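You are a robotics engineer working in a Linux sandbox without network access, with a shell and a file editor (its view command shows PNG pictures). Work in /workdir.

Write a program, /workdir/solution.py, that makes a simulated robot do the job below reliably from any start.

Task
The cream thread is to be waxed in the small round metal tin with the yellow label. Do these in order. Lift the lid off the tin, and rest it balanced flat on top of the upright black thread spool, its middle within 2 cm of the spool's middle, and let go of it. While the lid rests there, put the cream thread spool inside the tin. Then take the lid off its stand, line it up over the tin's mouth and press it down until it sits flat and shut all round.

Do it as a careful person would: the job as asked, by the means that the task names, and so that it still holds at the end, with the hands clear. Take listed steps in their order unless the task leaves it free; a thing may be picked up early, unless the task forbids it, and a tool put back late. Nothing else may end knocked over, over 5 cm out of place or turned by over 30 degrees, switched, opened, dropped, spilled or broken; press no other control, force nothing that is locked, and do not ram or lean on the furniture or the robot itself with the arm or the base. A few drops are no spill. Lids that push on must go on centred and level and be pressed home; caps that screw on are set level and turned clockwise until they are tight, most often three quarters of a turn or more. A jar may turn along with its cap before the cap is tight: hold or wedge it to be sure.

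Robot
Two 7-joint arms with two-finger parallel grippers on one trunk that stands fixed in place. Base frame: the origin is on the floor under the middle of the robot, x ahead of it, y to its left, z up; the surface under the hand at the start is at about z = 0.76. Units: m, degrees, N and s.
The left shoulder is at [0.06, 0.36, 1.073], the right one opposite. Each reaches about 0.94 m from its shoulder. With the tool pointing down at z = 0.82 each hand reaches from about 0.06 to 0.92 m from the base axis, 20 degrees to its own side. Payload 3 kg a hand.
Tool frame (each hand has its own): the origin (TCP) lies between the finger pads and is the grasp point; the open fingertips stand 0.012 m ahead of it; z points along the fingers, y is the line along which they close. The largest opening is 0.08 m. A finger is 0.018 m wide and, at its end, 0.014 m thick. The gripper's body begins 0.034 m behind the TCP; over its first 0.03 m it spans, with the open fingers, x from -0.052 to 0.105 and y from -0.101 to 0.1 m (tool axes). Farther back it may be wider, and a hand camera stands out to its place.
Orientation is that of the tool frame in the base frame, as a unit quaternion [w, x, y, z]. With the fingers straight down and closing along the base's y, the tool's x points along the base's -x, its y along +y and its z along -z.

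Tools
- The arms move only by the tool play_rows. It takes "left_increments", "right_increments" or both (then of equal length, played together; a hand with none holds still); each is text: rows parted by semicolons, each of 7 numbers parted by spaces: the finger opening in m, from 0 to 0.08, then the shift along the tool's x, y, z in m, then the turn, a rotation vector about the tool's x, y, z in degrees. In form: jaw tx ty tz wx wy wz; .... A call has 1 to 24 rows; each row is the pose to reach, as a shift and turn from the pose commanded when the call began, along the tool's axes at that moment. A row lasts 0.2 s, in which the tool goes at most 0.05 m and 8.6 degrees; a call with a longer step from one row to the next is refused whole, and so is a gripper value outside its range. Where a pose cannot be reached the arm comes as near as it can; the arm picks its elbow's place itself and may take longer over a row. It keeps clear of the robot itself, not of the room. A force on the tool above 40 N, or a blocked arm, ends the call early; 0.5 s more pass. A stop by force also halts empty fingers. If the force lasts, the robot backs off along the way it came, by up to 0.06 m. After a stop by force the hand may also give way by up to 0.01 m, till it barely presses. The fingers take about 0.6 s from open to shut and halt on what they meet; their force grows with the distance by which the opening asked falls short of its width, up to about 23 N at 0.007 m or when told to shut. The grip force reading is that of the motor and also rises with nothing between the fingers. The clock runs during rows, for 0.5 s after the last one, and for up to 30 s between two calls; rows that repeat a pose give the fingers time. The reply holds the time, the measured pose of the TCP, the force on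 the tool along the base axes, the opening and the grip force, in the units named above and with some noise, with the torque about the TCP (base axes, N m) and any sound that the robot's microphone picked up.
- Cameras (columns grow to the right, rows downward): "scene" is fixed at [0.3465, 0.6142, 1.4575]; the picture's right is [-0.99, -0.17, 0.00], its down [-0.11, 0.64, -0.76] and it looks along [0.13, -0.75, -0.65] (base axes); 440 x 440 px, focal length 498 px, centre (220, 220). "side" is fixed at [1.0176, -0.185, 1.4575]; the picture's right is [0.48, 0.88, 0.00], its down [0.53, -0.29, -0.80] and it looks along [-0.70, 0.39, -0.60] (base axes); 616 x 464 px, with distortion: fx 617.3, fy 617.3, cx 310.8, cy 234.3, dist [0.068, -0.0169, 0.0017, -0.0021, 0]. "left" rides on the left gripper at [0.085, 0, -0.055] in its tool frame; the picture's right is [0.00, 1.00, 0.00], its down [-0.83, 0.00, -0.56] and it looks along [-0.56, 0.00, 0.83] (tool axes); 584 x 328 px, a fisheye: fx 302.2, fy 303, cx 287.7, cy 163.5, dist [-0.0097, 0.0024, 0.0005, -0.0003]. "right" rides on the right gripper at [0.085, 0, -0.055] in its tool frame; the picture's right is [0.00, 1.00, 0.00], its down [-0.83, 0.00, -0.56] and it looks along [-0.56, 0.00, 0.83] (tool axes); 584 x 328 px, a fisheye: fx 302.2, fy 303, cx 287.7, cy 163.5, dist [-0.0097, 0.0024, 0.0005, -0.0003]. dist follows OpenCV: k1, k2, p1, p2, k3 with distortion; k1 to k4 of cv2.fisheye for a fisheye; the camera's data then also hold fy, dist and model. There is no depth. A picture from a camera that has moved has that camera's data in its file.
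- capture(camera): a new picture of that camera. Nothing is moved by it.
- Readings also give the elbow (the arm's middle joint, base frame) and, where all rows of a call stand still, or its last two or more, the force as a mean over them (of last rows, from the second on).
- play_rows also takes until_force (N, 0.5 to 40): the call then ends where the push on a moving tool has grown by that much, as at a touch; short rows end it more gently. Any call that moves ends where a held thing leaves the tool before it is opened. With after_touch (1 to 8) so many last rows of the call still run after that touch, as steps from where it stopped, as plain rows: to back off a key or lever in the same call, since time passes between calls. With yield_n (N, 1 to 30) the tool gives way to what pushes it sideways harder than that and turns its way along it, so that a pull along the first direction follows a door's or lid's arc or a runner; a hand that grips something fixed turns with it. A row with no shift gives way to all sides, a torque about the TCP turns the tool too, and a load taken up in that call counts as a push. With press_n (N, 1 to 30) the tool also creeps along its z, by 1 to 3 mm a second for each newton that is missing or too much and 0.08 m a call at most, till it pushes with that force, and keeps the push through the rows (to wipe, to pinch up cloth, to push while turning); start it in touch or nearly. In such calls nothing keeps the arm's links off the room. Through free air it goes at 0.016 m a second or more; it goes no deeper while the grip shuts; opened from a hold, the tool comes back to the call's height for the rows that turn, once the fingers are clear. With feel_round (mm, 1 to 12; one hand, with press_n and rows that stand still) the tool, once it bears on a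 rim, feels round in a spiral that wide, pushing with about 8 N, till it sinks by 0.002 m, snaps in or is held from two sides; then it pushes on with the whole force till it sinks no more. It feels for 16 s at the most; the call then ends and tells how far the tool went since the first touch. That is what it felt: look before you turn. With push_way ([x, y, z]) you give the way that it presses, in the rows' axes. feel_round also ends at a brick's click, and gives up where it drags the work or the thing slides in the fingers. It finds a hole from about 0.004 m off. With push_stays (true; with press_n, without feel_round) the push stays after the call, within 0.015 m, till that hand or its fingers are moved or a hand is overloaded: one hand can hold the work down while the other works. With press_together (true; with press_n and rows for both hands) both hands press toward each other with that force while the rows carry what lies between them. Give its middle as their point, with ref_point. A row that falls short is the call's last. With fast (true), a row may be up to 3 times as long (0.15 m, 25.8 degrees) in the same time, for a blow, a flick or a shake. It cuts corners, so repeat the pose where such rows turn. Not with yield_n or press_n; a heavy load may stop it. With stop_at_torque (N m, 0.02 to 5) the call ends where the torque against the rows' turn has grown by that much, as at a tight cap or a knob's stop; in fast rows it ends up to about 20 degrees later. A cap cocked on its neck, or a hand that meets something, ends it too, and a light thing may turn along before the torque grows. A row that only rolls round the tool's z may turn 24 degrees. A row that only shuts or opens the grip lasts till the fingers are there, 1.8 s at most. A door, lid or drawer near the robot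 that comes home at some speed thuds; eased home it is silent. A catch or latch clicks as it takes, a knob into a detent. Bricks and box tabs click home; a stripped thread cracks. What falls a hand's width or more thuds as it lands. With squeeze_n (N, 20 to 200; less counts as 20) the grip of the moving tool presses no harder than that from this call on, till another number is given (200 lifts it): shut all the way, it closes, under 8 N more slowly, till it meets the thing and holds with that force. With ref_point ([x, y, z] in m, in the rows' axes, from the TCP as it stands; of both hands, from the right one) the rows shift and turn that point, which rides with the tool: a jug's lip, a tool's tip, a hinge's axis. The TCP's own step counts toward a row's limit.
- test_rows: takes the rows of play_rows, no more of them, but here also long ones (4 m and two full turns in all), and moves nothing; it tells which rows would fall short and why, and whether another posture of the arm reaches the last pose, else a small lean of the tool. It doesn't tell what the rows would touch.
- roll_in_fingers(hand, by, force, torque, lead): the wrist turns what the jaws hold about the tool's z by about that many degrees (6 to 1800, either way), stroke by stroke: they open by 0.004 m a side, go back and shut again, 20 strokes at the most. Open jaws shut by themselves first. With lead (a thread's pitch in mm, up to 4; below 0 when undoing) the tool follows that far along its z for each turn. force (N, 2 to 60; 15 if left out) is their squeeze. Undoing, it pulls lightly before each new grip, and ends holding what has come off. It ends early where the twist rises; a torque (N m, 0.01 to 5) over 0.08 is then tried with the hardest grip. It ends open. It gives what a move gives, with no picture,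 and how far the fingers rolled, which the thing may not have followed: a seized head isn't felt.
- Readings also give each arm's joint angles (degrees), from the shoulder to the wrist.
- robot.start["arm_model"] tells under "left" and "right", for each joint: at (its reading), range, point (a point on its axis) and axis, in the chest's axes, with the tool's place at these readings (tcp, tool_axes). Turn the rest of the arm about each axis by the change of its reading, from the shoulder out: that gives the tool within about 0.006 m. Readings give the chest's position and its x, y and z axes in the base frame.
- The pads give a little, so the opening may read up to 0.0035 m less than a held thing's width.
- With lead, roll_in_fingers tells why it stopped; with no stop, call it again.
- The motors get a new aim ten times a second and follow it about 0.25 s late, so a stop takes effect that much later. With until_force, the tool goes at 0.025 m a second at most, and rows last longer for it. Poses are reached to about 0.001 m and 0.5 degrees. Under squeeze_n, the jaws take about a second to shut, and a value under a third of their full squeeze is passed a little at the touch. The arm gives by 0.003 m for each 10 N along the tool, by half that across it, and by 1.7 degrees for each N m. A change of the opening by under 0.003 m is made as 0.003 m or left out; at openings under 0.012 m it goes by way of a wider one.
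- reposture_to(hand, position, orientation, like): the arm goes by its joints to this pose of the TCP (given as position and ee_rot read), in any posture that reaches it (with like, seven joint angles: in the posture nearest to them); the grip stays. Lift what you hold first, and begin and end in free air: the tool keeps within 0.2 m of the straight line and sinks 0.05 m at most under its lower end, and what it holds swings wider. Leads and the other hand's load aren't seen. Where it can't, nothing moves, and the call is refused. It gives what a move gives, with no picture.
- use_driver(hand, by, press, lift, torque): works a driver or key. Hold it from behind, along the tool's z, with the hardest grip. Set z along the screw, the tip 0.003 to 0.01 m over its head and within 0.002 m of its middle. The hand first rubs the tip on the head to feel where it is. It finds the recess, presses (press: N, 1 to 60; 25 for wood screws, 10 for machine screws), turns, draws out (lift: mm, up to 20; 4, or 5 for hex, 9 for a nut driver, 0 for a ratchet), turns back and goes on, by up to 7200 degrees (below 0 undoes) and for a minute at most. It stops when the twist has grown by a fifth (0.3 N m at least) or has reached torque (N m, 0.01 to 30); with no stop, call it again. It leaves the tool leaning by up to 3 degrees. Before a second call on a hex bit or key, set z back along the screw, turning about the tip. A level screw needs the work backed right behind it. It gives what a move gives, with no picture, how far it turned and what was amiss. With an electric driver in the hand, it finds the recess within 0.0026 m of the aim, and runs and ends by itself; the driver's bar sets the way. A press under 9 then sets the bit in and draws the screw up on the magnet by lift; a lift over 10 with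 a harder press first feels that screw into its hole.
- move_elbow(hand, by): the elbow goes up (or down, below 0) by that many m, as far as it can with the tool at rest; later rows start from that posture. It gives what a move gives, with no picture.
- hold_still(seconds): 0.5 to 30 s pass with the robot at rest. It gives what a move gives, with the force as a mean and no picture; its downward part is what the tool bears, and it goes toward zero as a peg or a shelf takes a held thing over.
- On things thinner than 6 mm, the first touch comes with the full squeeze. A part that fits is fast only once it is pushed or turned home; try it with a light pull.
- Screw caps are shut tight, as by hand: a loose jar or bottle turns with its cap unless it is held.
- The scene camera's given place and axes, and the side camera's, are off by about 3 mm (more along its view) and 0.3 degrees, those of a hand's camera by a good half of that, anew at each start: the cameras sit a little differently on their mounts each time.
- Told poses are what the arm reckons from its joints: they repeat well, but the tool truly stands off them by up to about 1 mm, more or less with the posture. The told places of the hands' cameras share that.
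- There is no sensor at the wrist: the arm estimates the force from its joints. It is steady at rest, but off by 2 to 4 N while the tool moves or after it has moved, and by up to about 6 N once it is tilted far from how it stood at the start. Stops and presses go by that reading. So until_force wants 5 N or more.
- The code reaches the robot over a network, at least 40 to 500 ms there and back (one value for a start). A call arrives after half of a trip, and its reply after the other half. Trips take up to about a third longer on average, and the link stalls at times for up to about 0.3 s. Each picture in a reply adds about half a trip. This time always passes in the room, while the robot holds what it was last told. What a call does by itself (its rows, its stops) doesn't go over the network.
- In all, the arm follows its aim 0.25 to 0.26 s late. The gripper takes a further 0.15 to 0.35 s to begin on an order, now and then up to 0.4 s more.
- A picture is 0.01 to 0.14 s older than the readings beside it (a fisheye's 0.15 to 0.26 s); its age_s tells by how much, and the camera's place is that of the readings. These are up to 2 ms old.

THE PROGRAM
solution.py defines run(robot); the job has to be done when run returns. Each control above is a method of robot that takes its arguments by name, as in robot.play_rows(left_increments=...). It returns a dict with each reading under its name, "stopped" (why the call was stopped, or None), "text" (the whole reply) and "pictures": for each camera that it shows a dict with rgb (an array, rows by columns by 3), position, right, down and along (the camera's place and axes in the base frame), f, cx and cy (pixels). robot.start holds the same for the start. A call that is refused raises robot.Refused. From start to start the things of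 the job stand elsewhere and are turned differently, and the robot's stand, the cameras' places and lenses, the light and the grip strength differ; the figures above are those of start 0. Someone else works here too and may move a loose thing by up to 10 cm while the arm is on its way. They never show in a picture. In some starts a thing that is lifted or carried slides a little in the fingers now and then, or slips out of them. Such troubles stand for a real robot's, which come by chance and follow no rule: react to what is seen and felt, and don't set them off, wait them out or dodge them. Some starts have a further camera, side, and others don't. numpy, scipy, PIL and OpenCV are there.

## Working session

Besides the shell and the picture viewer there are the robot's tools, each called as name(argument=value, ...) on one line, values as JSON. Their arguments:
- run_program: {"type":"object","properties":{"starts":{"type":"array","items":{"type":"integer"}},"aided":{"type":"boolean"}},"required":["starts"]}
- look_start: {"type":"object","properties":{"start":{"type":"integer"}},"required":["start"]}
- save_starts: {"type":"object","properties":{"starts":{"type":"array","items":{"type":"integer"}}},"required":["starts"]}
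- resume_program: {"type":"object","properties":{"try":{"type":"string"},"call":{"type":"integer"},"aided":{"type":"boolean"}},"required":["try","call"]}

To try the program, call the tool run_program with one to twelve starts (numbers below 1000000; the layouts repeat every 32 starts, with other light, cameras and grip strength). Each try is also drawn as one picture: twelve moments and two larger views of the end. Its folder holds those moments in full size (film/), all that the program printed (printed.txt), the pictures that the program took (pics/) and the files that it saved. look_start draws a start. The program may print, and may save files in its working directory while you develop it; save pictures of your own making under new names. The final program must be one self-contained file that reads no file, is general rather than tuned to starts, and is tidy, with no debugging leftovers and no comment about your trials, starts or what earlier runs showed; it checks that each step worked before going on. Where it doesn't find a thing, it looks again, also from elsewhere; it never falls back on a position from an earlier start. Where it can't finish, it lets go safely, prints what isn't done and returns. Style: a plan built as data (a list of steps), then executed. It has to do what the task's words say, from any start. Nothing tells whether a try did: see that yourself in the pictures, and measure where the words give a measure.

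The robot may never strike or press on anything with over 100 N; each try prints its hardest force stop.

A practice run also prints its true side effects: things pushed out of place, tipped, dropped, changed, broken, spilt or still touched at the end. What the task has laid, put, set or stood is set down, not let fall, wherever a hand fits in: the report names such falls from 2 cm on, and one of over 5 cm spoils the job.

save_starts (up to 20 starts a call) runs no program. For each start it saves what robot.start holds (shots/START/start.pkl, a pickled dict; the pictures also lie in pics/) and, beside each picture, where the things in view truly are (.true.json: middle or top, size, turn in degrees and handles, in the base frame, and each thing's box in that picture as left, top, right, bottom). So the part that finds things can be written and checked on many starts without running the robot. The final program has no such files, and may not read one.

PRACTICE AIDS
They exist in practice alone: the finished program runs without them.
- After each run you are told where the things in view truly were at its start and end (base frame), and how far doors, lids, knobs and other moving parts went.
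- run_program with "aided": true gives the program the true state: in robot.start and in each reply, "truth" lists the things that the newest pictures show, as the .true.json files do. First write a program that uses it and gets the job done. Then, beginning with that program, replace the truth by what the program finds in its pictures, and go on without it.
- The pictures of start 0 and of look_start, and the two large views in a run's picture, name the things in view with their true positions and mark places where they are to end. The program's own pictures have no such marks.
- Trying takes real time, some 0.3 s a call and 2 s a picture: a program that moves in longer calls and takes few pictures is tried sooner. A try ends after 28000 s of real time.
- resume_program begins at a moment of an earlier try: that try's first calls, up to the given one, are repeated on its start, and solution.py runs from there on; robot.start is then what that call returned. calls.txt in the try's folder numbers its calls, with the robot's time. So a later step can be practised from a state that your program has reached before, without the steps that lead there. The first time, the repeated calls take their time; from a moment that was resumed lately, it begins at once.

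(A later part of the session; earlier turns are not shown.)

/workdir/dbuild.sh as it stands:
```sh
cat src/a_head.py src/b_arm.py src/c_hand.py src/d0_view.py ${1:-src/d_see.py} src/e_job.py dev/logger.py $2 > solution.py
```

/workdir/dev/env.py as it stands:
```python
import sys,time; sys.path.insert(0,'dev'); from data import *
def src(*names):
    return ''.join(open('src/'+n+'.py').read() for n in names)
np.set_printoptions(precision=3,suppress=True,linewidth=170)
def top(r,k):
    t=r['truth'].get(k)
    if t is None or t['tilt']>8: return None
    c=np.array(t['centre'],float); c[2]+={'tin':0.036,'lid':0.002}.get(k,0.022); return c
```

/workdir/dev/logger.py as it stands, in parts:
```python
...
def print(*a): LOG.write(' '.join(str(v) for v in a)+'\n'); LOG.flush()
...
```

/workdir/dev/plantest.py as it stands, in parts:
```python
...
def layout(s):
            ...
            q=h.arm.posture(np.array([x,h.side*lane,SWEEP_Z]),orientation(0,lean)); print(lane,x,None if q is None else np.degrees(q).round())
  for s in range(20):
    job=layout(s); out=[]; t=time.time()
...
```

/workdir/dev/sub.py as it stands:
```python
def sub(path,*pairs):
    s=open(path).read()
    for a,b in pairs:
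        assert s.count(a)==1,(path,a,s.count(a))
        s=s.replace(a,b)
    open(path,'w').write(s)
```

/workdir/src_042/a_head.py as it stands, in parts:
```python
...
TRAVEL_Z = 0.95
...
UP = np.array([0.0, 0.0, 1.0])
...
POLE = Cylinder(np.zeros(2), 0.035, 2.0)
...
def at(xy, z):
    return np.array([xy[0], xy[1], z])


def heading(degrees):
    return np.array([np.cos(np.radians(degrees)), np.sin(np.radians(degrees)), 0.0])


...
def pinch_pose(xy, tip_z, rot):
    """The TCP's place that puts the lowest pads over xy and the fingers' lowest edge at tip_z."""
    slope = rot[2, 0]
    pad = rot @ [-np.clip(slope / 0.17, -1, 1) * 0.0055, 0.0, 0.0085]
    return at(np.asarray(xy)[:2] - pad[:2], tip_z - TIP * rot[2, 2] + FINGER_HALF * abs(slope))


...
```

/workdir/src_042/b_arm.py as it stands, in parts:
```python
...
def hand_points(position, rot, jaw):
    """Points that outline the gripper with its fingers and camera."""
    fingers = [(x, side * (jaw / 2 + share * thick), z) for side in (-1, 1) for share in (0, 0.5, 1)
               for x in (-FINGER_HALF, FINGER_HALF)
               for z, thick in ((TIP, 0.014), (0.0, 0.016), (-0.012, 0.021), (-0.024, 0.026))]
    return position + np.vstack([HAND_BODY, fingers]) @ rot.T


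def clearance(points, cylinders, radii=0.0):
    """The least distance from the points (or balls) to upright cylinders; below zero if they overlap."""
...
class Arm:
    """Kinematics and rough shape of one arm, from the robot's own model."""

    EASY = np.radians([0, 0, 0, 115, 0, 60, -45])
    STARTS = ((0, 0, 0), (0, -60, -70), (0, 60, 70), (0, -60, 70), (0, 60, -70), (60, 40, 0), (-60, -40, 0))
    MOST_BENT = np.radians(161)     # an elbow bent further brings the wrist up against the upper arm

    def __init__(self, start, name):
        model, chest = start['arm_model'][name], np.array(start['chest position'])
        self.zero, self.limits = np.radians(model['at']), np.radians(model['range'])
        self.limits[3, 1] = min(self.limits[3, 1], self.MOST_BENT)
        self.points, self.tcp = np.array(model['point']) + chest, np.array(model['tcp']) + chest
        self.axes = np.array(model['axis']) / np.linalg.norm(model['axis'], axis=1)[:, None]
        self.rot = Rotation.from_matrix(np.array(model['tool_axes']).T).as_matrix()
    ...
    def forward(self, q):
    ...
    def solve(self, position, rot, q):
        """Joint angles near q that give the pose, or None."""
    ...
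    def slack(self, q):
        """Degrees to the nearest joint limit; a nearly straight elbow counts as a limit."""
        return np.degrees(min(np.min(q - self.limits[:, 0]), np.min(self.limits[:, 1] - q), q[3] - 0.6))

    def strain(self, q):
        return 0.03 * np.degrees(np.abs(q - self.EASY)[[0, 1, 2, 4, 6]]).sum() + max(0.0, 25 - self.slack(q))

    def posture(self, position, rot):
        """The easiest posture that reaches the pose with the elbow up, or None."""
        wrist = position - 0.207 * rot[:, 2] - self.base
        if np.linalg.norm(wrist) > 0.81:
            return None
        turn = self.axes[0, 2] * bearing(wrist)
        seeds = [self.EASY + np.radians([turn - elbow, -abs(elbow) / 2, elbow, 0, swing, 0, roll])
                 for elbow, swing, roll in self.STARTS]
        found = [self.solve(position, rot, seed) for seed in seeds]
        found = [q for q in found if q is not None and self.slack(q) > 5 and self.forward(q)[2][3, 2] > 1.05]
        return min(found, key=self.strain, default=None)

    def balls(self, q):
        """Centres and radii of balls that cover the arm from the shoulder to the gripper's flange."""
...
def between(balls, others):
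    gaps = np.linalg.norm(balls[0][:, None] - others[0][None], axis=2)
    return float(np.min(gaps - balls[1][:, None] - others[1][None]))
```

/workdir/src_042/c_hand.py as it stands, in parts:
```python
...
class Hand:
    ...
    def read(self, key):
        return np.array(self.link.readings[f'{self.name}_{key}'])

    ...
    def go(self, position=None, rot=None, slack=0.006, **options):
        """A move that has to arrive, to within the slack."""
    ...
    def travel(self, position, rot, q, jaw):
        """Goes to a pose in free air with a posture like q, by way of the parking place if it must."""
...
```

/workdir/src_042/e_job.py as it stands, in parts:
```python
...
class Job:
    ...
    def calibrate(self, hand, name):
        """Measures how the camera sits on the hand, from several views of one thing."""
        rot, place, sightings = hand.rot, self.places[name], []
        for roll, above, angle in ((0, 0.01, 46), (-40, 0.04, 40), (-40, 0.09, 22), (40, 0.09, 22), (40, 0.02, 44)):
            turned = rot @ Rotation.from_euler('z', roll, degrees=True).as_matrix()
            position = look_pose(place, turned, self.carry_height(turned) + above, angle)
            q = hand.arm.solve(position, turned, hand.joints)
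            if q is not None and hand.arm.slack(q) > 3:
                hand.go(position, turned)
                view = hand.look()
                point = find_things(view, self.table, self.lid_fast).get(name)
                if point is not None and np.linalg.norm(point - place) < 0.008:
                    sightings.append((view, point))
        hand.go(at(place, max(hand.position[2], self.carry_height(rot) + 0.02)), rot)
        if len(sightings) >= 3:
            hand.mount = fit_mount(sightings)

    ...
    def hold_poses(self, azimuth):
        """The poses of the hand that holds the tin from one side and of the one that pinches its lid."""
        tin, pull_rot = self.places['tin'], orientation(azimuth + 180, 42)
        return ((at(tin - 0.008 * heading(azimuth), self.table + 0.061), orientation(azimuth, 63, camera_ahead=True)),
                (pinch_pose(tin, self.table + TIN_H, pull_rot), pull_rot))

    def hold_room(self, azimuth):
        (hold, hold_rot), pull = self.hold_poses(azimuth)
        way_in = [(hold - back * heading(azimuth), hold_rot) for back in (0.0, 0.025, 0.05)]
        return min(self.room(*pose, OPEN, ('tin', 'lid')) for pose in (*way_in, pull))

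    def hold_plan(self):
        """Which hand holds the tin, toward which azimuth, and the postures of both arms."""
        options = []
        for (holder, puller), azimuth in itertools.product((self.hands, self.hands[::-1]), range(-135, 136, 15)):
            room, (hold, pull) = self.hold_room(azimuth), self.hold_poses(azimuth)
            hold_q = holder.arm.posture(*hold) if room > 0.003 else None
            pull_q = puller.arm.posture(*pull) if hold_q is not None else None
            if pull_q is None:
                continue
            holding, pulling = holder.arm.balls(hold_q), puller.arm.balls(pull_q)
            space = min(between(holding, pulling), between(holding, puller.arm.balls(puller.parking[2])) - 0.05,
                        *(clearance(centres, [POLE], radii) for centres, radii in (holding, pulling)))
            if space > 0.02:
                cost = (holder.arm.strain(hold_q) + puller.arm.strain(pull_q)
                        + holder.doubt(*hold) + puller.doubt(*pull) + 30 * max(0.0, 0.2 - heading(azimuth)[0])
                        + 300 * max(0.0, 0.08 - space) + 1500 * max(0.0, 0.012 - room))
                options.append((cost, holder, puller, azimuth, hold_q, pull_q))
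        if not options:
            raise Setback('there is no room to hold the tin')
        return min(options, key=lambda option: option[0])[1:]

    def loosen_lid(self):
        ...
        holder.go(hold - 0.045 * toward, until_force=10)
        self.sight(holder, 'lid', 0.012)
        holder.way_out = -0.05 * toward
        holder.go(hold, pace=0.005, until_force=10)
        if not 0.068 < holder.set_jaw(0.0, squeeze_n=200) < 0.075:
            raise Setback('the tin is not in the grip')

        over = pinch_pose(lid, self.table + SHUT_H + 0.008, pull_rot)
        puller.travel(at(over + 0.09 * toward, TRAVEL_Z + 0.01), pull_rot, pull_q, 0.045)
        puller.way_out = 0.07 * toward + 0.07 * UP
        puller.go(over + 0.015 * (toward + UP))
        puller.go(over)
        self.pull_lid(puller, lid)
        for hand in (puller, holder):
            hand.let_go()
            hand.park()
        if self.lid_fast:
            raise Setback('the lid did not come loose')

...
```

```bash
cd /workdir; cat > /tmp/hp3.py <<'E'
import sys
exec(open('dev/plantest.py').read().split("if __name__")[0])
np.set_printoptions(suppress=True,precision=3,linewidth=200)
Arm.MOST_BENT=np.radians(175)
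D=lambda q: None if q is None else np.degrees(q).round()
for s in (20,27,2,26):
    job=layout(s); print('layout',s,job.places['tin']); puller,holder=job.hands
    hq=np.radians([-14,14,34,162,90,54,6]); pq=np.radians([-22,62,71,140,-134,31,74])
    for azimuth in (105,112,120,127,135,142):
        room, (hold, pull) = job.hold_room(azimuth), job.hold_poses(azimuth); t=heading(azimuth)
        h=holder.arm.solve(*hold,hq); p=puller.arm.solve(*pull,pq)
        hl=holder.arm.solve(hold[0]-.05*t+.05*UP,hold[1],h)
        hh=holder.arm.solve(at(hold[0]-.05*t,.96),hold[1],h)
        if p is None: print(azimuth,D(h),None); continue
        pl=puller.arm.solve(pull[0]+.06*(t+UP),pull[1],p)
        holding, pulling = holder.arm.balls(h), puller.arm.balls(p)
        sp=np.array((between(holding, pulling), *(clearance(c, [POLE], r) for c, r in (holding, pulling))))
        print(' ',azimuth,'room %.3f'%room,D(h),D(hl)[3],None if hh is None else D(hh)[3],'|',D(p),D(pl),sp, puller.arm.forward(p)[2][3])
        hq,pq=h,p
E
python /tmp/hp3.py
```

```text
layout 20 [ 0.242 -0.089  0.831]
  105 room 0.031 [-12.  13.  39. 165. 100.  54.   3.] 172.0 None | [ -26.   69.   72.  147. -139.   39.   73.] [ -44.   63.   84.  159. -130.   36.   69.] [0.111 0.24  0.121] [0.367 0.425 1.163]
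  112 room 0.031 [-12.  15.  39. 163.  90.  54.   6.] 168.0 171.0 | [ -26.   70.   74.  149. -140.   46.   80.] [ -42.   64.   86.  161. -131.   44.   78.] [0.111 0.24  0.101] [0.369 0.423 1.159]
  120 room 0.031 [-12.  16.  38. 160.  80.  54.   9.] 163.0 165.0 | [ -25.   70.   75.  150. -140.   54.   88.] [ -39.   65.   89.  163. -130.   54.   87.] [0.111 0.24  0.078] [0.37  0.414 1.161]
  127 room 0.031 [-10.  18.  37. 158.  71.  55.  12.] 159.0 160.0 | [ -23.   70.   76.  151. -138.   62.   95.] [ -35.   66.   90.  163. -128.   63.   94.] [0.111 0.24  0.058] [0.371 0.403 1.162]
  135 room 0.031 [ -8.  19.  35. 155.  62.  57.  15.] 154.0 155.0 | [ -20.   71.   78.  151. -136.   70.  101.] [ -29.   68.   92.  162. -126.   74.  102.] [0.109 0.24  0.036] [0.374 0.389 1.159]
  142 room 0.031 [ -6.  21.  33. 152.  54.  59.  17.] 150.0 151.0 | [ -17.   73.   79.  151. -134.   77.  107.] [ -23.   71.   92.  161. -123.   83.  108.] [0.101 0.24  0.02 ] [0.376 0.375 1.153]
layout 27 [ 0.245 -0.121  0.831]
  105 room 0.016 [-15.  12.  36. 167.  93.  56.   3.] 172.0 None | [ -20.   69.   72.  142. -137.   39.   74.] [ -36.   63.   83.  154. -129.   37.   71.] [0.111 0.24  0.116] [0.372 0.392 1.163]
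  112 room 0.006 [-15.  13.  35. 165.  84.  56.   6.] 168.0 171.0 | [ -20.   70.   73.  143. -138.   46.   81.] [ -35.   64.   85.  156. -130.   45.   79.] [0.111 0.24  0.095] [0.373 0.389 1.161]
  120 room 0.006 [-14.  14.  34. 162.  74.  57.   9.] 163.0 165.0 | [ -18.   70.   75.  145. -138.   54.   89.] [ -31.   65.   87.  157. -129.   55.   88.] [0.111 0.24  0.073] [0.373 0.38  1.163]
  127 room 0.006 [-12.  16.  33. 159.  66.  58.  11.] 159.0 161.0 | [ -17.   70.   76.  145. -137.   61.   95.] [ -28.   66.   89.  157. -127.   64.   95.] [0.111 0.24  0.054] [0.374 0.37  1.163]
  135 room 0.006 [-10.  17.  31. 156.  58.  59.  14.] 155.0 156.0 | [ -14.   71.   77.  146. -134.   69.  102.] [ -22.   68.   90.  157. -125.   74.  102.] [0.107 0.24  0.036] [0.375 0.357 1.16 ]
  142 room 0.006 [ -8.  19.  30. 153.  51.  61.  15.] 151.0 151.0 | [ -12.   72.   78.  145. -132.   76.  107.] [ -17.   70.   91.  155. -122.   83.  108.] [0.099 0.24  0.023] [0.376 0.344 1.154]
layout 2 [ 0.277 -0.112  0.831]
  105 room 0.031 [-15.  14.  35. 163.  90.  55.   6.] 167.0 170.0 | [ -23.   68.   71.  140. -136.   35.   70.] [ -39.   62.   81.  153. -127.   33.   66.] [0.111 0.24  0.149] [0.37  0.409 1.164]
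  112 room 0.031 [-14.  15.  34. 160.  81.  55.   9.] 163.0 165.0 | [ -23.   70.   72.  142. -137.   42.   77.] [ -38.   63.   84.  155. -129.   41.   75.] [0.111 0.24  0.128] [0.371 0.408 1.16 ]
  120 room 0.031 [-13.  17.  33. 157.  72.  56.  12.] 158.0 160.0 | [ -22.   70.   74.  143. -138.   50.   85.] [ -36.   64.   86.  156. -129.   50.   84.] [0.111 0.24  0.106] [0.372 0.401 1.162]
  127 room 0.031 [-12.  18.  31. 154.  63.  58.  14.] 154.0 155.0 | [ -21.   70.   75.  144. -137.   57.   92.] [ -33.   65.   88.  157. -128.   59.   91.] [0.111 0.24  0.087] [0.372 0.392 1.163]
  135 room 0.031 [ -9.  20.  30. 151.  55.  60.  17.] 149.0 150.0 | [ -18.   70.   77.  145. -135.   65.   99.] [ -28.   67.   89.  156. -126.   69.   99.] [0.11  0.24  0.068] [0.374 0.38  1.162]
  142 room 0.031 [ -7.  22.  29. 148.  48.  63.  18.] 145.0 146.0 | [ -16.   71.   78.  145. -133.   72.  104.] [ -23.   69.   90.  155. -124.   78.  105.] [0.101 0.24  0.054] [0.375 0.368 1.158]
layout 26 [ 0.275 -0.171  0.831]
  105 room 0.031 [-20.  12.  28. 165.  79.  58.   6.] 168.0 170.0 | [ -12.   68.   69.  131. -132.   35.   72.] [ -27.   61.   80.  144. -126.   34.   70.] [0.111 0.24  0.141] [0.373 0.348 1.165]
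  112 room 0.031 [-19.  13.  27. 163.  71.  59.   8.] 164.0 165.0 | [ -12.   68.   71.  132. -134.   42.   79.] [ -25.   62.   82.  146. -127.   42.   78.] [0.111 0.24  0.122] [0.373 0.345 1.165]
  120 room 0.031 [-17.  14.  26. 160.  63.  60.  10.] 159.0 160.0 | [ -11.   68.   72.  134. -134.   49.   87.] [ -23.   63.   84.  147. -127.   52.   86.] [0.111 0.24  0.102] [0.372 0.339 1.167]
  127 room 0.031 [-15.  16.  25. 157.  56.  62.  12.] 155.0 156.0 | [  -9.   68.   74.  135. -133.   56.   93.] [ -20.   64.   85.  147. -126.   60.   93.] [0.111 0.24  0.087] [0.371 0.331 1.167]
  135 room 0.023 [-13.  17.  24. 154.  48.  64.  14.] 151.0 151.0 | [  -7.   69.   75.  135. -132.   64.  100.] [ -16.   66.   87.  147. -124.   69.  100.] [0.104 0.24  0.074] [0.371 0.32  1.166]
  142 room 0.014 [-11.  19.  24. 151.  42.  66.  15.] 147.0 147.0 | [  -5.   70.   76.  135. -130.   71.  105.] [ -11.   67.   87.  145. -122.   77.  106.] [0.094 0.24  0.067] [0.37  0.308 1.162]
```

```bash
cd /workdir; sed -i 's/for s in range(20):/for s in range(32):/' dev/plantest.py; python dev/plantest.py | tail -32 > /tmp/plan_before.txt; cat /tmp/plan_before.txt | cut -c1-210; cat > /tmp/path.py <<'E'
import sys
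exec(open('dev/plantest.py').read().split("if __name__")[0])
from scipy.spatial import cKDTree
job=layout(0); (hold,hr),(pull,pr)=job.hold_poses(0); t=heading(0)
H=cKDTree(hand_points(hold,hr,.071)); over=pinch_pose(job.places['lid'],.8354+.008,pr)
def path(*ps):
    out=[]
    for a,b in zip(ps,ps[1:]):
        out.append(min(H.query(hand_points(over+(a[0]+(b[0]-a[0])*k)*t+(a[1]+(b[1]-a[1])*k)*UP,pr,.045))[0].min() for k in np.linspace(0,1,30)))
    return np.round(out,4)
print(over, 'old',path((.09,.11),(.09,.11),(.015,.015),(0,0)))
for b in (.03,.04,.05):
    print(b,path((b,.13),(b,.13),(b,b),(0,0)), path((b,.13),(.015,.015),(0,0)))
E
python /tmp/path.py
```

```text
0 [0.462 0.019] l[(0,0)]4/132 hold r 0 133 103 r[(0,0),(0,0)]6/127 l[(-90,0),(0,0)]11/131 r[(0,0),(0,0)]6/127 1.3s
1 [ 0.38  -0.211] l[(0,0)]6/103 hold l -15 113 139 l[(0,0),(0,0)]15/147 l[(10,0),(0,0)]7/112 l[(0,0),(0,0)]15/141 4.2s
2 [ 0.277 -0.112] l[(0,0)]6/134 hold r 105 145 138 l[(0,0),(0,0)]17/149 l[(0,0),(0,0)]7/133 l[(0,0),(0,0)]16/149 6.4s
3 [ 0.373 -0.031] l[(0,0)]6/137 hold l 15 133 117 l[(0,0),(0,0)]7/140 l[(0,0),(0,0)]6/137 l[(0,0),(0,0)]7/140 1.5s
4 [0.44 0.01] l[(0,0)]4/134 hold r 0 137 106 l[(0,0),(0,0)]4/134 l[(0,0),(0,0)]6/134 l[(0,0),(0,0)]5/134 1.8s
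5 [ 0.419 -0.105] l[(0,0)]5/119 hold l -15 128 125 l[(0,0),(0,0)]18/149 l[(-40,0),(0,0)]8/119 l[(0,0),(0,0)]17/143 1.8s
6 [0.412 0.071] r[(0,0)]5/126 hold r 0 130 119 r[(0,0),(0,0)]7/126 l[(0,0),(0,0)]14/146 r[(0,0),(0,0)]7/126 3.3s
7 [ 0.437 -0.074] l[(0,0)]5/122 hold l -15 131 119 r[(0,0),(0,0)]11/143 l[(0,0),(0,0)]7/122 r[(0,0),(0,0)]11/143 3.0s
8 [ 0.36  -0.011] l[(0,0)]11/142 hold l 15 137 117 r[(0,0),(0,0)]14/140 l[(0,0),(0,0)]11/142 r[(0,0),(0,0)]14/145 1.9s
9 [0.428 0.003] l[(0,0)]5/135 hold r -15 133 102 r[(0,0),(0,0)]6/134 l[(0,0),(0,0)]6/135 r[(0,0),(0,0)]6/134 3.1s
10 [ 0.309 -0.057] l[(0,0)]10/140 hold r -30 143 109 r[(0,0),(0,0)]25/152 l[(0,0),(0,0)]10/140 r[(0,14),(-70,14)]35/150 4.6s
11 [ 0.367 -0.051] l[(0,0)]5/135 hold l 15 130 121 l[(0,0),(0,0)]19/151 l[(-40,0),(0,0)]8/135 l[(0,0),(0,0)]18/151 2.7s
12 [0.292 0.008] r[(0,0)]18/144 hold l 30 136 120 r[(0,0),(0,0)]18/144 r[(0,0),(0,0)]19/150 r[(0,0),(0,0)]19/150 1.9s
13 [ 0.315 -0.095] l[(0,0)]6/133 hold l 15 125 135 l[(0,14),(90,14)]36/151 l[(0,0),(0,0)]6/133 l[(0,0),(0,0)]25/151 6.3s
14 [ 0.438 -0.073] l[(0,0)]5/122 hold l -15 131 119 r[(0,0),(0,0)]10/142 l[(0,0),(0,0)]6/122 r[(0,0),(0,0)]10/142 1.7s
15 [ 0.659 -0.178] r[(0,0)]3/110 hold r 75 114 69 l[(0,14),(0,14)]6/87 r[(0,14),(0,14)]5/119 l[(0,14),(0,14)]6/87 5.7s
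16 [ 0.553 -0.175] r[(0,0)]3/132 hold r 75 134 98 r[(0,0),(0,0)]6/132 r[(10,0),(0,0)]4/132 r[(0,0),(0,0)]6/132 1.3s
17 [ 0.359 -0.148] l[(0,0)]6/119 hold l -30 129 144 r[(-80,14),(0,14)]34/152 l[(0,0),(0,0)]6/119 l[(0,25),(-60,25)]29/152 9.1s
18 [ 0.421 -0.071] l[(0,0)]5/125 hold l 0 129 117 l[(0,0),(0,0)]19/151 l[(-30,0),(0,0)]15/139 r[(0,0),(0,0)]13/145 1.3s
19 [ 0.704 -0.08 ] r[(0,0)]4/90 hold r 75 101 73 l[(0,14),(0,14)]17/75 r[(-60,0),(0,0)]26/89 l[(0,14),(0,14)]17/75 1.8s
20 [ 0.242 -0.089] l[(0,0)]10/135 hold r 105 151 145 l[(0,25),(80,25)]38/153 l[(0,0),(0,0)]10/140 l[(100,14),(10,14)]37/153 10.1s
21 [ 0.264 -0.135] l[(0,0)]6/130 hold r 105 147 136 l[(0,14),(80,14)]36/151 l[(0,0),(0,0)]7/130 l[(0,0),(0,0)]26/152 9.0s
22 [ 0.363 -0.041] l[(0,0)]6/137 hold l 15 132 120 r[(0,0),(0,0)]17/144 l[(0,0),(0,0)]6/137 r[(0,0),(0,0)]17/149 1.8s
23 [0.373 0.014] r[(0,0)]9/140 hold r -15 136 115 r[(0,0),(0,0)]9/140 r[(0,0),(0,0)]9/140 r[(0,0),(0,0)]9/140 2.7s
24 [ 0.373 -0.181] l[(0,0)]6/111 hold l -30 122 143 l[(0,0),(0,0)]13/145 l[(0,0),(0,0)]6/110 l[(0,0),(0,0)]13/145 4.2s
25 [ 0.365 -0.24 ] l[(0,0)]6/98 hold l -15 109 143 l[(0,0),(0,0)]16/148 l[(40,0),(0,0)]10/118 l[(0,0),(0,0)]15/148 4.3s
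26 [ 0.275 -0.171] l[(0,0)]6/123 hold r 90 154 126 l[(0,14),(-80,14)]33/153 l[(0,0),(0,0)]6/122 l[(30,0),(0,0)]25/149 9.4s
27 [ 0.245 -0.121] l[(0,0)]6/134 hold r 105 150 140 l[(0,0),(0,0)]20/152 l[(0,0),(0,0)]6/134 l[(0,0),(0,0)]19/152 5.1s
28 [0.41 0.  ] r[(0,0)]6/137 hold r -15 135 105 r[(0,0),(0,0)]6/137 r[(-10,0),(0,0)]7/138 r[(0,0),(0,0)]6/137 1.5s
29 [0.301 0.006] r[(0,0)]17/144 hold l 30 135 119 r[(0,0),(0,0)]17/144 l[(0,0),(0,0)]20/151 r[(0,0),(0,0)]18/149 3.4s
30 [ 0.309 -0.062] l[(0,0)]9/139 hold l 15 131 132 r[(0,0),(0,0)]25/153 l[(0,0),(0,0)]14/146 l[(70,0),(0,0)]30/149 2.7s
31 [0.409 0.068] r[(0,0)]5/127 hold r 0 131 120 r[(0,0),(0,0)]7/127 r[(30,0),(0,0)]18/149 r[(0,0),(0,0)]7/127 1.8s
[0.464 0.019 0.858] old [0.08  0.005 0.004]
0.03 [0.049 0.014 0.004] [0.005 0.004]
0.04 [0.055 0.024 0.004] [0.005 0.004]
0.05 [0.062 0.034 0.004] [0.005 0.004]
```

```bash
cd /workdir; python - <<'E'
exec(open('dev/sub.py').read())
sub('src/b_arm.py',
("""    STARTS = ((0, 0, 0), (0, -60, -70), (0, 60, 70), (0, -60, 70), (0, 60, -70), (60, 40, 0), (-60, -40, 0))
""","""    # Where the search for a posture begins: changes to the shoulder's pitch, the elbow's swing and the wrist's rolls.
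    SEEDS = ((0, 0, 0, 0), (0, 0, -60, -70), (0, 0, 60, 70), (0, 0, -60, 70), (0, 0, 60, -70),
             (-30, 60, 40, 0), (-30, -60, -40, 0), (70, 70, -130, 130), (70, -70, 130, -130))
"""),
('''    def posture(self, position, rot):
        """The easiest posture that reaches the pose with the elbow up, or None."""
''','''    def sound(self, q):
        """Whether a posture keeps off the joint limits and the robot's pole, with the elbow up."""
        centres, radii = self.balls(q)
        return self.slack(q) > 5 and self.forward(q)[2][3, 2] > 1.05 and clearance(centres, [POLE], radii) > 0.02

    def posture(self, position, rot, *way_in):
        """The easiest sound posture for the pose from which the places on the way in are reached too; or None."""
'''),
("""        seeds = [self.EASY + np.radians([turn - elbow, -abs(elbow) / 2, elbow, 0, swing, 0, roll])
                 for elbow, swing, roll in self.STARTS]
        found = [self.solve(position, rot, seed) for seed in seeds]
        found = [q for q in found if q is not None and self.slack(q) > 5 and self.forward(q)[2][3, 2] > 1.05]
        return min(found, key=self.strain, default=None)
""","""        found = [self.solve(position, rot, self.EASY + np.radians([turn - elbow, pitch, elbow, 0, swing, 0, roll]))
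                 for pitch, elbow, swing, roll in self.SEEDS]
        found = sorted((q for q in found if q is not None and self.sound(q)), key=self.strain)
        return next((q for q in found if all(self.solve(place, rot, q) is not None for place in way_in)), None)
"""))
sub('src/e_job.py',
("""            hold_q = holder.arm.posture(*hold) if room > 0.003 else None
            pull_q = puller.arm.posture(*pull) if hold_q is not None else None
""","""            back = 0.045 * heading(azimuth)
            hold_q = holder.arm.posture(*hold, at(hold[0] - back, TRAVEL_Z)) if room > 0.003 else None
            pull_q = puller.arm.posture(*pull, at(pull[0] + back, TRAVEL_Z)) if hold_q is not None else None
"""),
("""        puller.travel(at(over + 0.09 * toward, TRAVEL_Z + 0.01), pull_rot, pull_q, 0.045)
        puller.way_out = 0.07 * toward + 0.07 * UP
        puller.go(over + 0.015 * (toward + UP))
""","""        puller.travel(at(over + 0.045 * toward, TRAVEL_Z + 0.01), pull_rot, pull_q, 0.045)
        puller.way_out = 0.045 * (toward + UP)
        puller.go(over + 0.045 * (toward + UP))
        puller.go(over + 0.015 * (toward + UP))
"""))
E
awk 'length>120' src/*.py; python dev/plantest.py | tail -32 > /tmp/plan_after.txt; diff <(sed 's/ [0-9.]*s$//' /tmp/plan_before.txt) <(sed 's/ [0-9.]*s$//' /tmp/plan_after.txt) | cut -c1-200
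```

```text
1,3c1,3
< 0 [0.462 0.019] l[(0,0)]4/132 hold r 0 133 103 r[(0,0),(0,0)]6/127 l[(-90,0),(0,0)]11/131 r[(0,0),(0,0)]6/127
< 1 [ 0.38  -0.211] l[(0,0)]6/103 hold l -15 113 139 l[(0,0),(0,0)]15/147 l[(10,0),(0,0)]7/112 l[(0,0),(0,0)]15/141
< 2 [ 0.277 -0.112] l[(0,0)]6/134 hold r 105 145 138 l[(0,0),(0,0)]17/149 l[(0,0),(0,0)]7/133 l[(0,0),(0,0)]16/149
---
> 0 [0.462 0.019] l[(0,0)]4/132 hold r 0 135 103 r[(0,0),(0,0)]6/127 l[(-90,0),(0,0)]11/131 r[(0,0),(0,0)]6/127
> 1 [ 0.38  -0.211] l[(0,0)]6/103 hold l -30 119 143 l[(0,0),(0,0)]15/147 l[(10,0),(0,0)]7/112 l[(0,0),(0,0)]15/147
> 2 [ 0.277 -0.112] l[(0,0)]6/134 hold l 0 131 146 l[(0,0),(0,0)]17/149 l[(0,0),(0,0)]7/133 l[(0,0),(0,0)]16/143
6c6
< 5 [ 0.419 -0.105] l[(0,0)]5/119 hold l -15 128 125 l[(0,0),(0,0)]18/149 l[(-40,0),(0,0)]8/119 l[(0,0),(0,0)]17/143
---
> 5 [ 0.419 -0.105] l[(0,0)]5/119 hold l -15 131 125 l[(0,0),(0,0)]18/149 l[(-40,0),(0,0)]8/119 l[(0,0),(0,0)]18/149
8,9c8,9
< 7 [ 0.437 -0.074] l[(0,0)]5/122 hold l -15 131 119 r[(0,0),(0,0)]11/143 l[(0,0),(0,0)]7/122 r[(0,0),(0,0)]11/143
< 8 [ 0.36  -0.011] l[(0,0)]11/142 hold l 15 137 117 r[(0,0),(0,0)]14/140 l[(0,0),(0,0)]11/142 r[(0,0),(0,0)]14/145
---
> 7 [ 0.437 -0.074] l[(0,0)]5/122 hold l -15 134 119 r[(0,0),(0,0)]11/143 l[(0,0),(0,0)]7/122 r[(0,0),(0,0)]11/143
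> 8 [ 0.36  -0.011] l[(0,0)]11/142 hold l 15 137 117 r[(0,0),(0,0)]14/145 l[(0,0),(0,0)]11/142 r[(0,0),(0,0)]14/145
11,15c11,15
< 10 [ 0.309 -0.057] l[(0,0)]10/140 hold r -30 143 109 r[(0,0),(0,0)]25/152 l[(0,0),(0,0)]10/140 r[(0,14),(-70,14)]35/150
< 11 [ 0.367 -0.051] l[(0,0)]5/135 hold l 15 130 121 l[(0,0),(0,0)]19/151 l[(-40,0),(0,0)]8/135 l[(0,0),(0,0)]18/151
< 12 [0.292 0.008] r[(0,0)]18/144 hold l 30 136 120 r[(0,0),(0,0)]18/144 r[(0,0),(0,0)]19/150 r[(0,0),(0,0)]19/150
< 13 [ 0.315 -0.095] l[(0,0)]6/133 hold l 15 125 135 l[(0,14),(90,14)]36/151 l[(0,0),(0,0)]6/133 l[(0,0),(0,0)]25/151
< 14 [ 0.438 -0.073] l[(0,0)]5/122 hold l -15 131 119 r[(0,0),(0,0)]10/142 l[(0,0),(0,0)]6/122 r[(0,0),(0,0)]10/142
---
> 10 [ 0.309 -0.057] l[(0,0)]10/140 hold r -30 143 109 r[(0,0),(0,0)]27/150 l[(0,0),(0,0)]10/140 r[(0,14),(-70,14)]35/150
> 11 [ 0.367 -0.051] l[(0,0)]5/135 hold l 15 130 121 l[(0,0),(0,0)]19/151 l[(-40,0),(0,0)]8/135 l[(0,0),(0,0)]18/145
> 12 [0.292 0.008] r[(0,0)]19/150 hold l 30 136 120 r[(0,0),(0,0)]19/150 r[(0,0),(0,0)]19/150 r[(0,0),(0,0)]19/150
> 13 [ 0.315 -0.095] l[(0,0)]6/133 hold l 15 125 135 l[(0,14),(90,14)]36/151 l[(0,0),(0,0)]6/133 l[(0,0),(0,0)]24/151
> 14 [ 0.438 -0.073] l[(0,0)]5/122 hold l -15 134 119 r[(0,0),(0,0)]10/142 l[(0,0),(0,0)]6/122 r[(0,0),(0,0)]10/142
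18,19c18,19
< 17 [ 0.359 -0.148] l[(0,0)]6/119 hold l -30 129 144 r[(-80,14),(0,14)]34/152 l[(0,0),(0,0)]6/119 l[(0,25),(-60,25)]29/152
< 18 [ 0.421 -0.071] l[(0,0)]5/125 hold l 0 129 117 l[(0,0),(0,0)]19/151 l[(-30,0),(0,0)]15/139 r[(0,0),(0,0)]13/145
---
> 17 [ 0.359 -0.148] l[(0,0)]6/119 hold l -30 132 144 r[(0,25),(70,25)]22/148 l[(0,0),(0,0)]6/119 l[(0,25),(-60,25)]29/152
> 18 [ 0.421 -0.071] l[(0,0)]5/125 hold l 0 129 117 l[(0,0),(0,0)]19/151 l[(-30,0),(0,0)]15/139 l[(0,0),(0,0)]19/151
21,23c21,23
< 20 [ 0.242 -0.089] l[(0,0)]10/135 hold r 105 151 145 l[(0,25),(80,25)]38/153 l[(0,0),(0,0)]10/140 l[(100,14),(10,14)]37/153
< 21 [ 0.264 -0.135] l[(0,0)]6/130 hold r 105 147 136 l[(0,14),(80,14)]36/151 l[(0,0),(0,0)]7/130 l[(0,0),(0,0)]26/152
< 22 [ 0.363 -0.041] l[(0,0)]6/137 hold l 15 132 120 r[(0,0),(0,0)]17/144 l[(0,0),(0,0)]6/137 r[(0,0),(0,0)]17/149
---
> 20 [ 0.242 -0.089] l[(0,0)]10/138 hold r 105 151 145 l[(0,25),(90,25)]39/152 l[(0,0),(0,0)]10/140 l[(110,25),(60,25)]30/151
> 21 [ 0.264 -0.135] l[(0,0)]6/130 hold r 135 153 142 l[(0,14),(80,14)]36/151 l[(0,0),(0,0)]7/130 l[(-10,0),(0,0)]26/152
> 22 [ 0.363 -0.041] l[(0,0)]6/137 hold l 15 132 120 r[(0,0),(0,0)]17/149 l[(0,0),(0,0)]6/137 r[(0,0),(0,0)]17/149
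25,28c25,28
< 24 [ 0.373 -0.181] l[(0,0)]6/111 hold l -30 122 143 l[(0,0),(0,0)]13/145 l[(0,0),(0,0)]6/110 l[(0,0),(0,0)]13/145
< 25 [ 0.365 -0.24 ] l[(0,0)]6/98 hold l -15 109 143 l[(0,0),(0,0)]16/148 l[(40,0),(0,0)]10/118 l[(0,0),(0,0)]15/148
< 26 [ 0.275 -0.171] l[(0,0)]6/123 hold r 90 154 126 l[(0,14),(-80,14)]33/153 l[(0,0),(0,0)]6/122 l[(30,0),(0,0)]25/149
< 27 [ 0.245 -0.121] l[(0,0)]6/134 hold r 105 150 140 l[(0,0),(0,0)]20/152 l[(0,0),(0,0)]6/134 l[(0,0),(0,0)]19/152
---
> 24 [ 0.373 -0.181] l[(0,0)]6/111 hold l -30 125 143 l[(0,0),(0,0)]13/145 l[(0,0),(0,0)]6/110 l[(0,0),(0,0)]13/145
> 25 [ 0.365 -0.24 ] l[(0,0)]6/98 hold l -15 109 143 l[(0,0),(0,0)]16/148 l[(40,0),(0,0)]10/118 l[(0,0),(0,0)]15/142
> 26 [ 0.275 -0.171] l[(0,0)]6/123 hold l -15 128 155 l[(0,14),(-80,14)]33/153 l[(0,0),(0,0)]6/122 l[(0,0),(0,0)]22/149
> 27 [ 0.245 -0.121] l[(0,0)]6/134 hold r 135 155 145 l[(0,0),(0,0)]20/152 l[(0,0),(0,0)]6/134 l[(0,0),(0,0)]19/146
30,31c30,31
< 29 [0.301 0.006] r[(0,0)]17/144 hold l 30 135 119 r[(0,0),(0,0)]17/144 l[(0,0),(0,0)]20/151 r[(0,0),(0,0)]18/149
< 30 [ 0.309 -0.062] l[(0,0)]9/139 hold l 15 131 132 r[(0,0),(0,0)]25/153 l[(0,0),(0,0)]14/146 l[(70,0),(0,0)]30/149
---
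> 29 [0.301 0.006] r[(0,0)]18/149 hold l 30 135 119 r[(0,0),(0,0)]18/149 l[(0,0),(0,0)]20/151 r[(0,0),(0,0)]18/149
> 30 [ 0.309 -0.062] l[(0,0)]9/139 hold l 15 131 132 r[(0,0),(0,0)]28/151 l[(0,0),(0,0)]14/146 l[(0,0),(0,0)]22/149
```

```bash
cd /workdir; python - <<'E'
exec(open('dev/sub.py').read())
sub('src/b_arm.py',
('''    def posture(self, position, rot, *way_in):
''','''    def leads_to(self, position, rot, q):
        """Whether the arm gets from this posture to the pose without coming to a joint's limit."""
        q = self.solve(position, rot, q)
        return q is not None and self.slack(q) > 3

    def posture(self, position, rot, *way_in):
'''),
("""        return next((q for q in found if all(self.solve(place, rot, q) is not None for place in way_in)), None)
""","""        return next((q for q in found if all(self.leads_to(place, rot, q) for place in way_in)), None)
"""))
sub('src/e_job.py',
("""            q = hand.arm.solve(position, turned, hand.joints)
            if q is not None and hand.arm.slack(q) > 3:
""","""            if hand.arm.leads_to(position, turned, hand.joints):
"""))
E
cat > /tmp/hp.py <<'E'
import sys
exec(open('dev/plantest.py').read().split("if __name__")[0])
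import multiprocessing as mp
np.set_printoptions(suppress=True,precision=3,linewidth=160)
def one(s):
    job=layout(s); out=f'layout {s} {job.places["tin"][:2]}'
    options=[]
    for (holder, puller), azimuth in itertools.product((job.hands, job.hands[::-1]), range(-135, 136, 15)):
        room, (hold, pull) = job.hold_room(azimuth), job.hold_poses(azimuth); back = 0.045 * heading(azimuth)
        hold_q = holder.arm.posture(*hold, at(hold[0] - back, TRAVEL_Z)) if room > 0.003 else None
        pull_q = puller.arm.posture(*pull, at(pull[0] + back, TRAVEL_Z)) if hold_q is not None else None
        if pull_q is None: continue
        holding, pulling = holder.arm.balls(hold_q), puller.arm.balls(pull_q)
        sp=(between(holding, pulling), between(holding, puller.arm.balls(puller.parking[2])) - 0.05,*(clearance(c, [POLE], r) for c, r in (holding, pulling)))
        space=min(sp)
        cost = (holder.arm.strain(hold_q) + puller.arm.strain(pull_q)+ 30 * max(0.0, 0.2 - heading(azimuth)[0])+ 300 * max(0.0, 0.08 - space) + 1500 * max(0.0, 0.012 - room))
        if space>0.02: options.append((cost,holder.name[0],azimuth,np.degrees(hold_q).round(),np.degrees(pull_q).round(),np.array(sp)))
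    for o in sorted(options,key=lambda o:o[0])[:4]: out+='\n  %.0f '%o[0]+' '.join(map(str,o[1:]))
    return out
with mp.Pool(2) as p:
    for r in p.imap(one,(20,27,21,26,2,10,13,17,24)): print(r)
E
python /tmp/hp.py
```

```text
layout 20 [ 0.242 -0.089]
  95 r 135 [ 27.  16.   2. 154.  68.  66.  11.] [  82.   14.  -15.  140. -135.   18. -203.] [0.072 0.41  0.222 0.036]
layout 27 [ 0.245 -0.121]
  96 r 135 [ 21.  15.   2. 155.  64.  67.  10.] [ -14.   68.   77.  145. -134.   68.  103.] [0.098 0.425 0.231 0.036]
layout 21 [ 0.264 -0.135]
  77 r 135 [ 18.  16.   1. 153.  60.  68.  11.] [ -13.   68.   76.  142. -133.   65.  101.] [0.098 0.436 0.235 0.056]
layout 26 [ 0.275 -0.171]
  47 l -15 [  37.   41.   46.  128. -115.   79.  -33.] [  26.    3.    1.  155.   31.   59. -163.] [0.066 0.031 0.033 0.224]
  69 r 135 [ 12.  16.   1. 153.  53.  69.  10.] [  -7.   68.   75.  135. -131.   63.  100.] [0.096 0.454 0.24  0.074]
layout 2 [ 0.277 -0.112]
  38 l 0 [  33.   42.   50.  131. -104.   89.  -26.] [  35.   10.    2.  146.   27.   63. -163.] [0.028 0.04  0.031 0.201]
  72 r 135 [ 21.  18.   1. 150.  62.  68.  12.] [ -18.   68.   76.  145. -135.   64.  100.] [0.101 0.428 0.232 0.068]
layout 10 [ 0.309 -0.057]
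  33 r -30 [ 55.  22.  18. 143. -73.  74. -15.] [  14.   41.   43.  109.   -8.   78. -147.] [0.079 0.14  0.034 0.224]
  49 r 90 [ 121.  -82. -129.  144. -151.   -1. -148.] [  23.   16.   35.  140.  123.   16. -156.] [0.111 0.431 0.24  0.116]
  50 l -30 [  28.   24.   38.  150. -138.   63.  -21.] [  37.   11.    0.  144.   49.   55. -152.] [0.097 0.162 0.034 0.2  ]
  57 l -90 [-10.  35.  54. 143. 132.  33. -10.] [ -50.   56.   62.  151. -126.    6.   33.] [0.111 0.296 0.171 0.24 ]
layout 13 [ 0.315 -0.095]
  29 l 15 [ 79.  31.  -1. 125. -75.  67. -27.] [  -1.   21.   39.  135.    4.   67. -157.] [0.049 0.047 0.021 0.238]
  34 l 0 [ 78.  27.  -1. 132. -92.  60. -24.] [  34.   14.    2.  138.   25.   66. -162.] [0.063 0.065 0.031 0.205]
  41 r -30 [ 45.  20.  25. 149. -78.  74. -12.] [  17.   47.   44.  100.  -10.   82. -144.] [0.078 0.176 0.027 0.22 ]
  46 l -30 [  73.   22.   -3.  141. -132.   50.  -13.] [  30.    9.    2.  147.   45.   56. -155.] [0.096 0.116 0.027 0.214]
layout 17 [ 0.359 -0.148]
  23 l -30 [  27.   35.   39.  132. -138.   60.  -32.] [  20.   11.    2.  144.   37.   60. -157.] [0.09  0.122 0.072 0.232]
  34 l -15 [  75.   30.   -5.  126. -110.   50.  -24.] [  22.   14.    2.  139.   27.   64. -161.] [0.079 0.073 0.063 0.23 ]
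  44 l -45 [  59.   27.    3.  131. -156.   43.  -11.] [  19.    8.    2.  149.   48.   54. -154.] [0.096 0.124 0.089 0.234]
  44 r 105 [  8.  17.   2. 152.  80.  64.  13.] [  64.   26.   -1.  121.  133.   12. -142.] [0.091 0.46  0.24  0.087]
layout 24 [ 0.373 -0.181]
  20 l -30 [  29.   39.   37.  125. -137.   58.  -35.] [  15.   11.    2.  143.   34.   61. -159.] [0.086 0.11  0.095 0.238]
  22 l -15 [  74.   34.   -5.  119. -108.   48.  -28.] [  18.   14.    2.  139.   24.   66. -163.] [0.074 0.063 0.059 0.235]
  22 l 0 [ 76.  37.  -3. 114. -89.  57. -33.] [  21.   16.    2.  136.   16.   69. -168.] [0.063 0.046 0.045 0.232]
  41 l -45 [  59.   31.    4.  124. -155.   40.  -14.] [  13.    9.    2.  148.   44.   56. -155.] [0.096 0.108 0.101 0.239]
```

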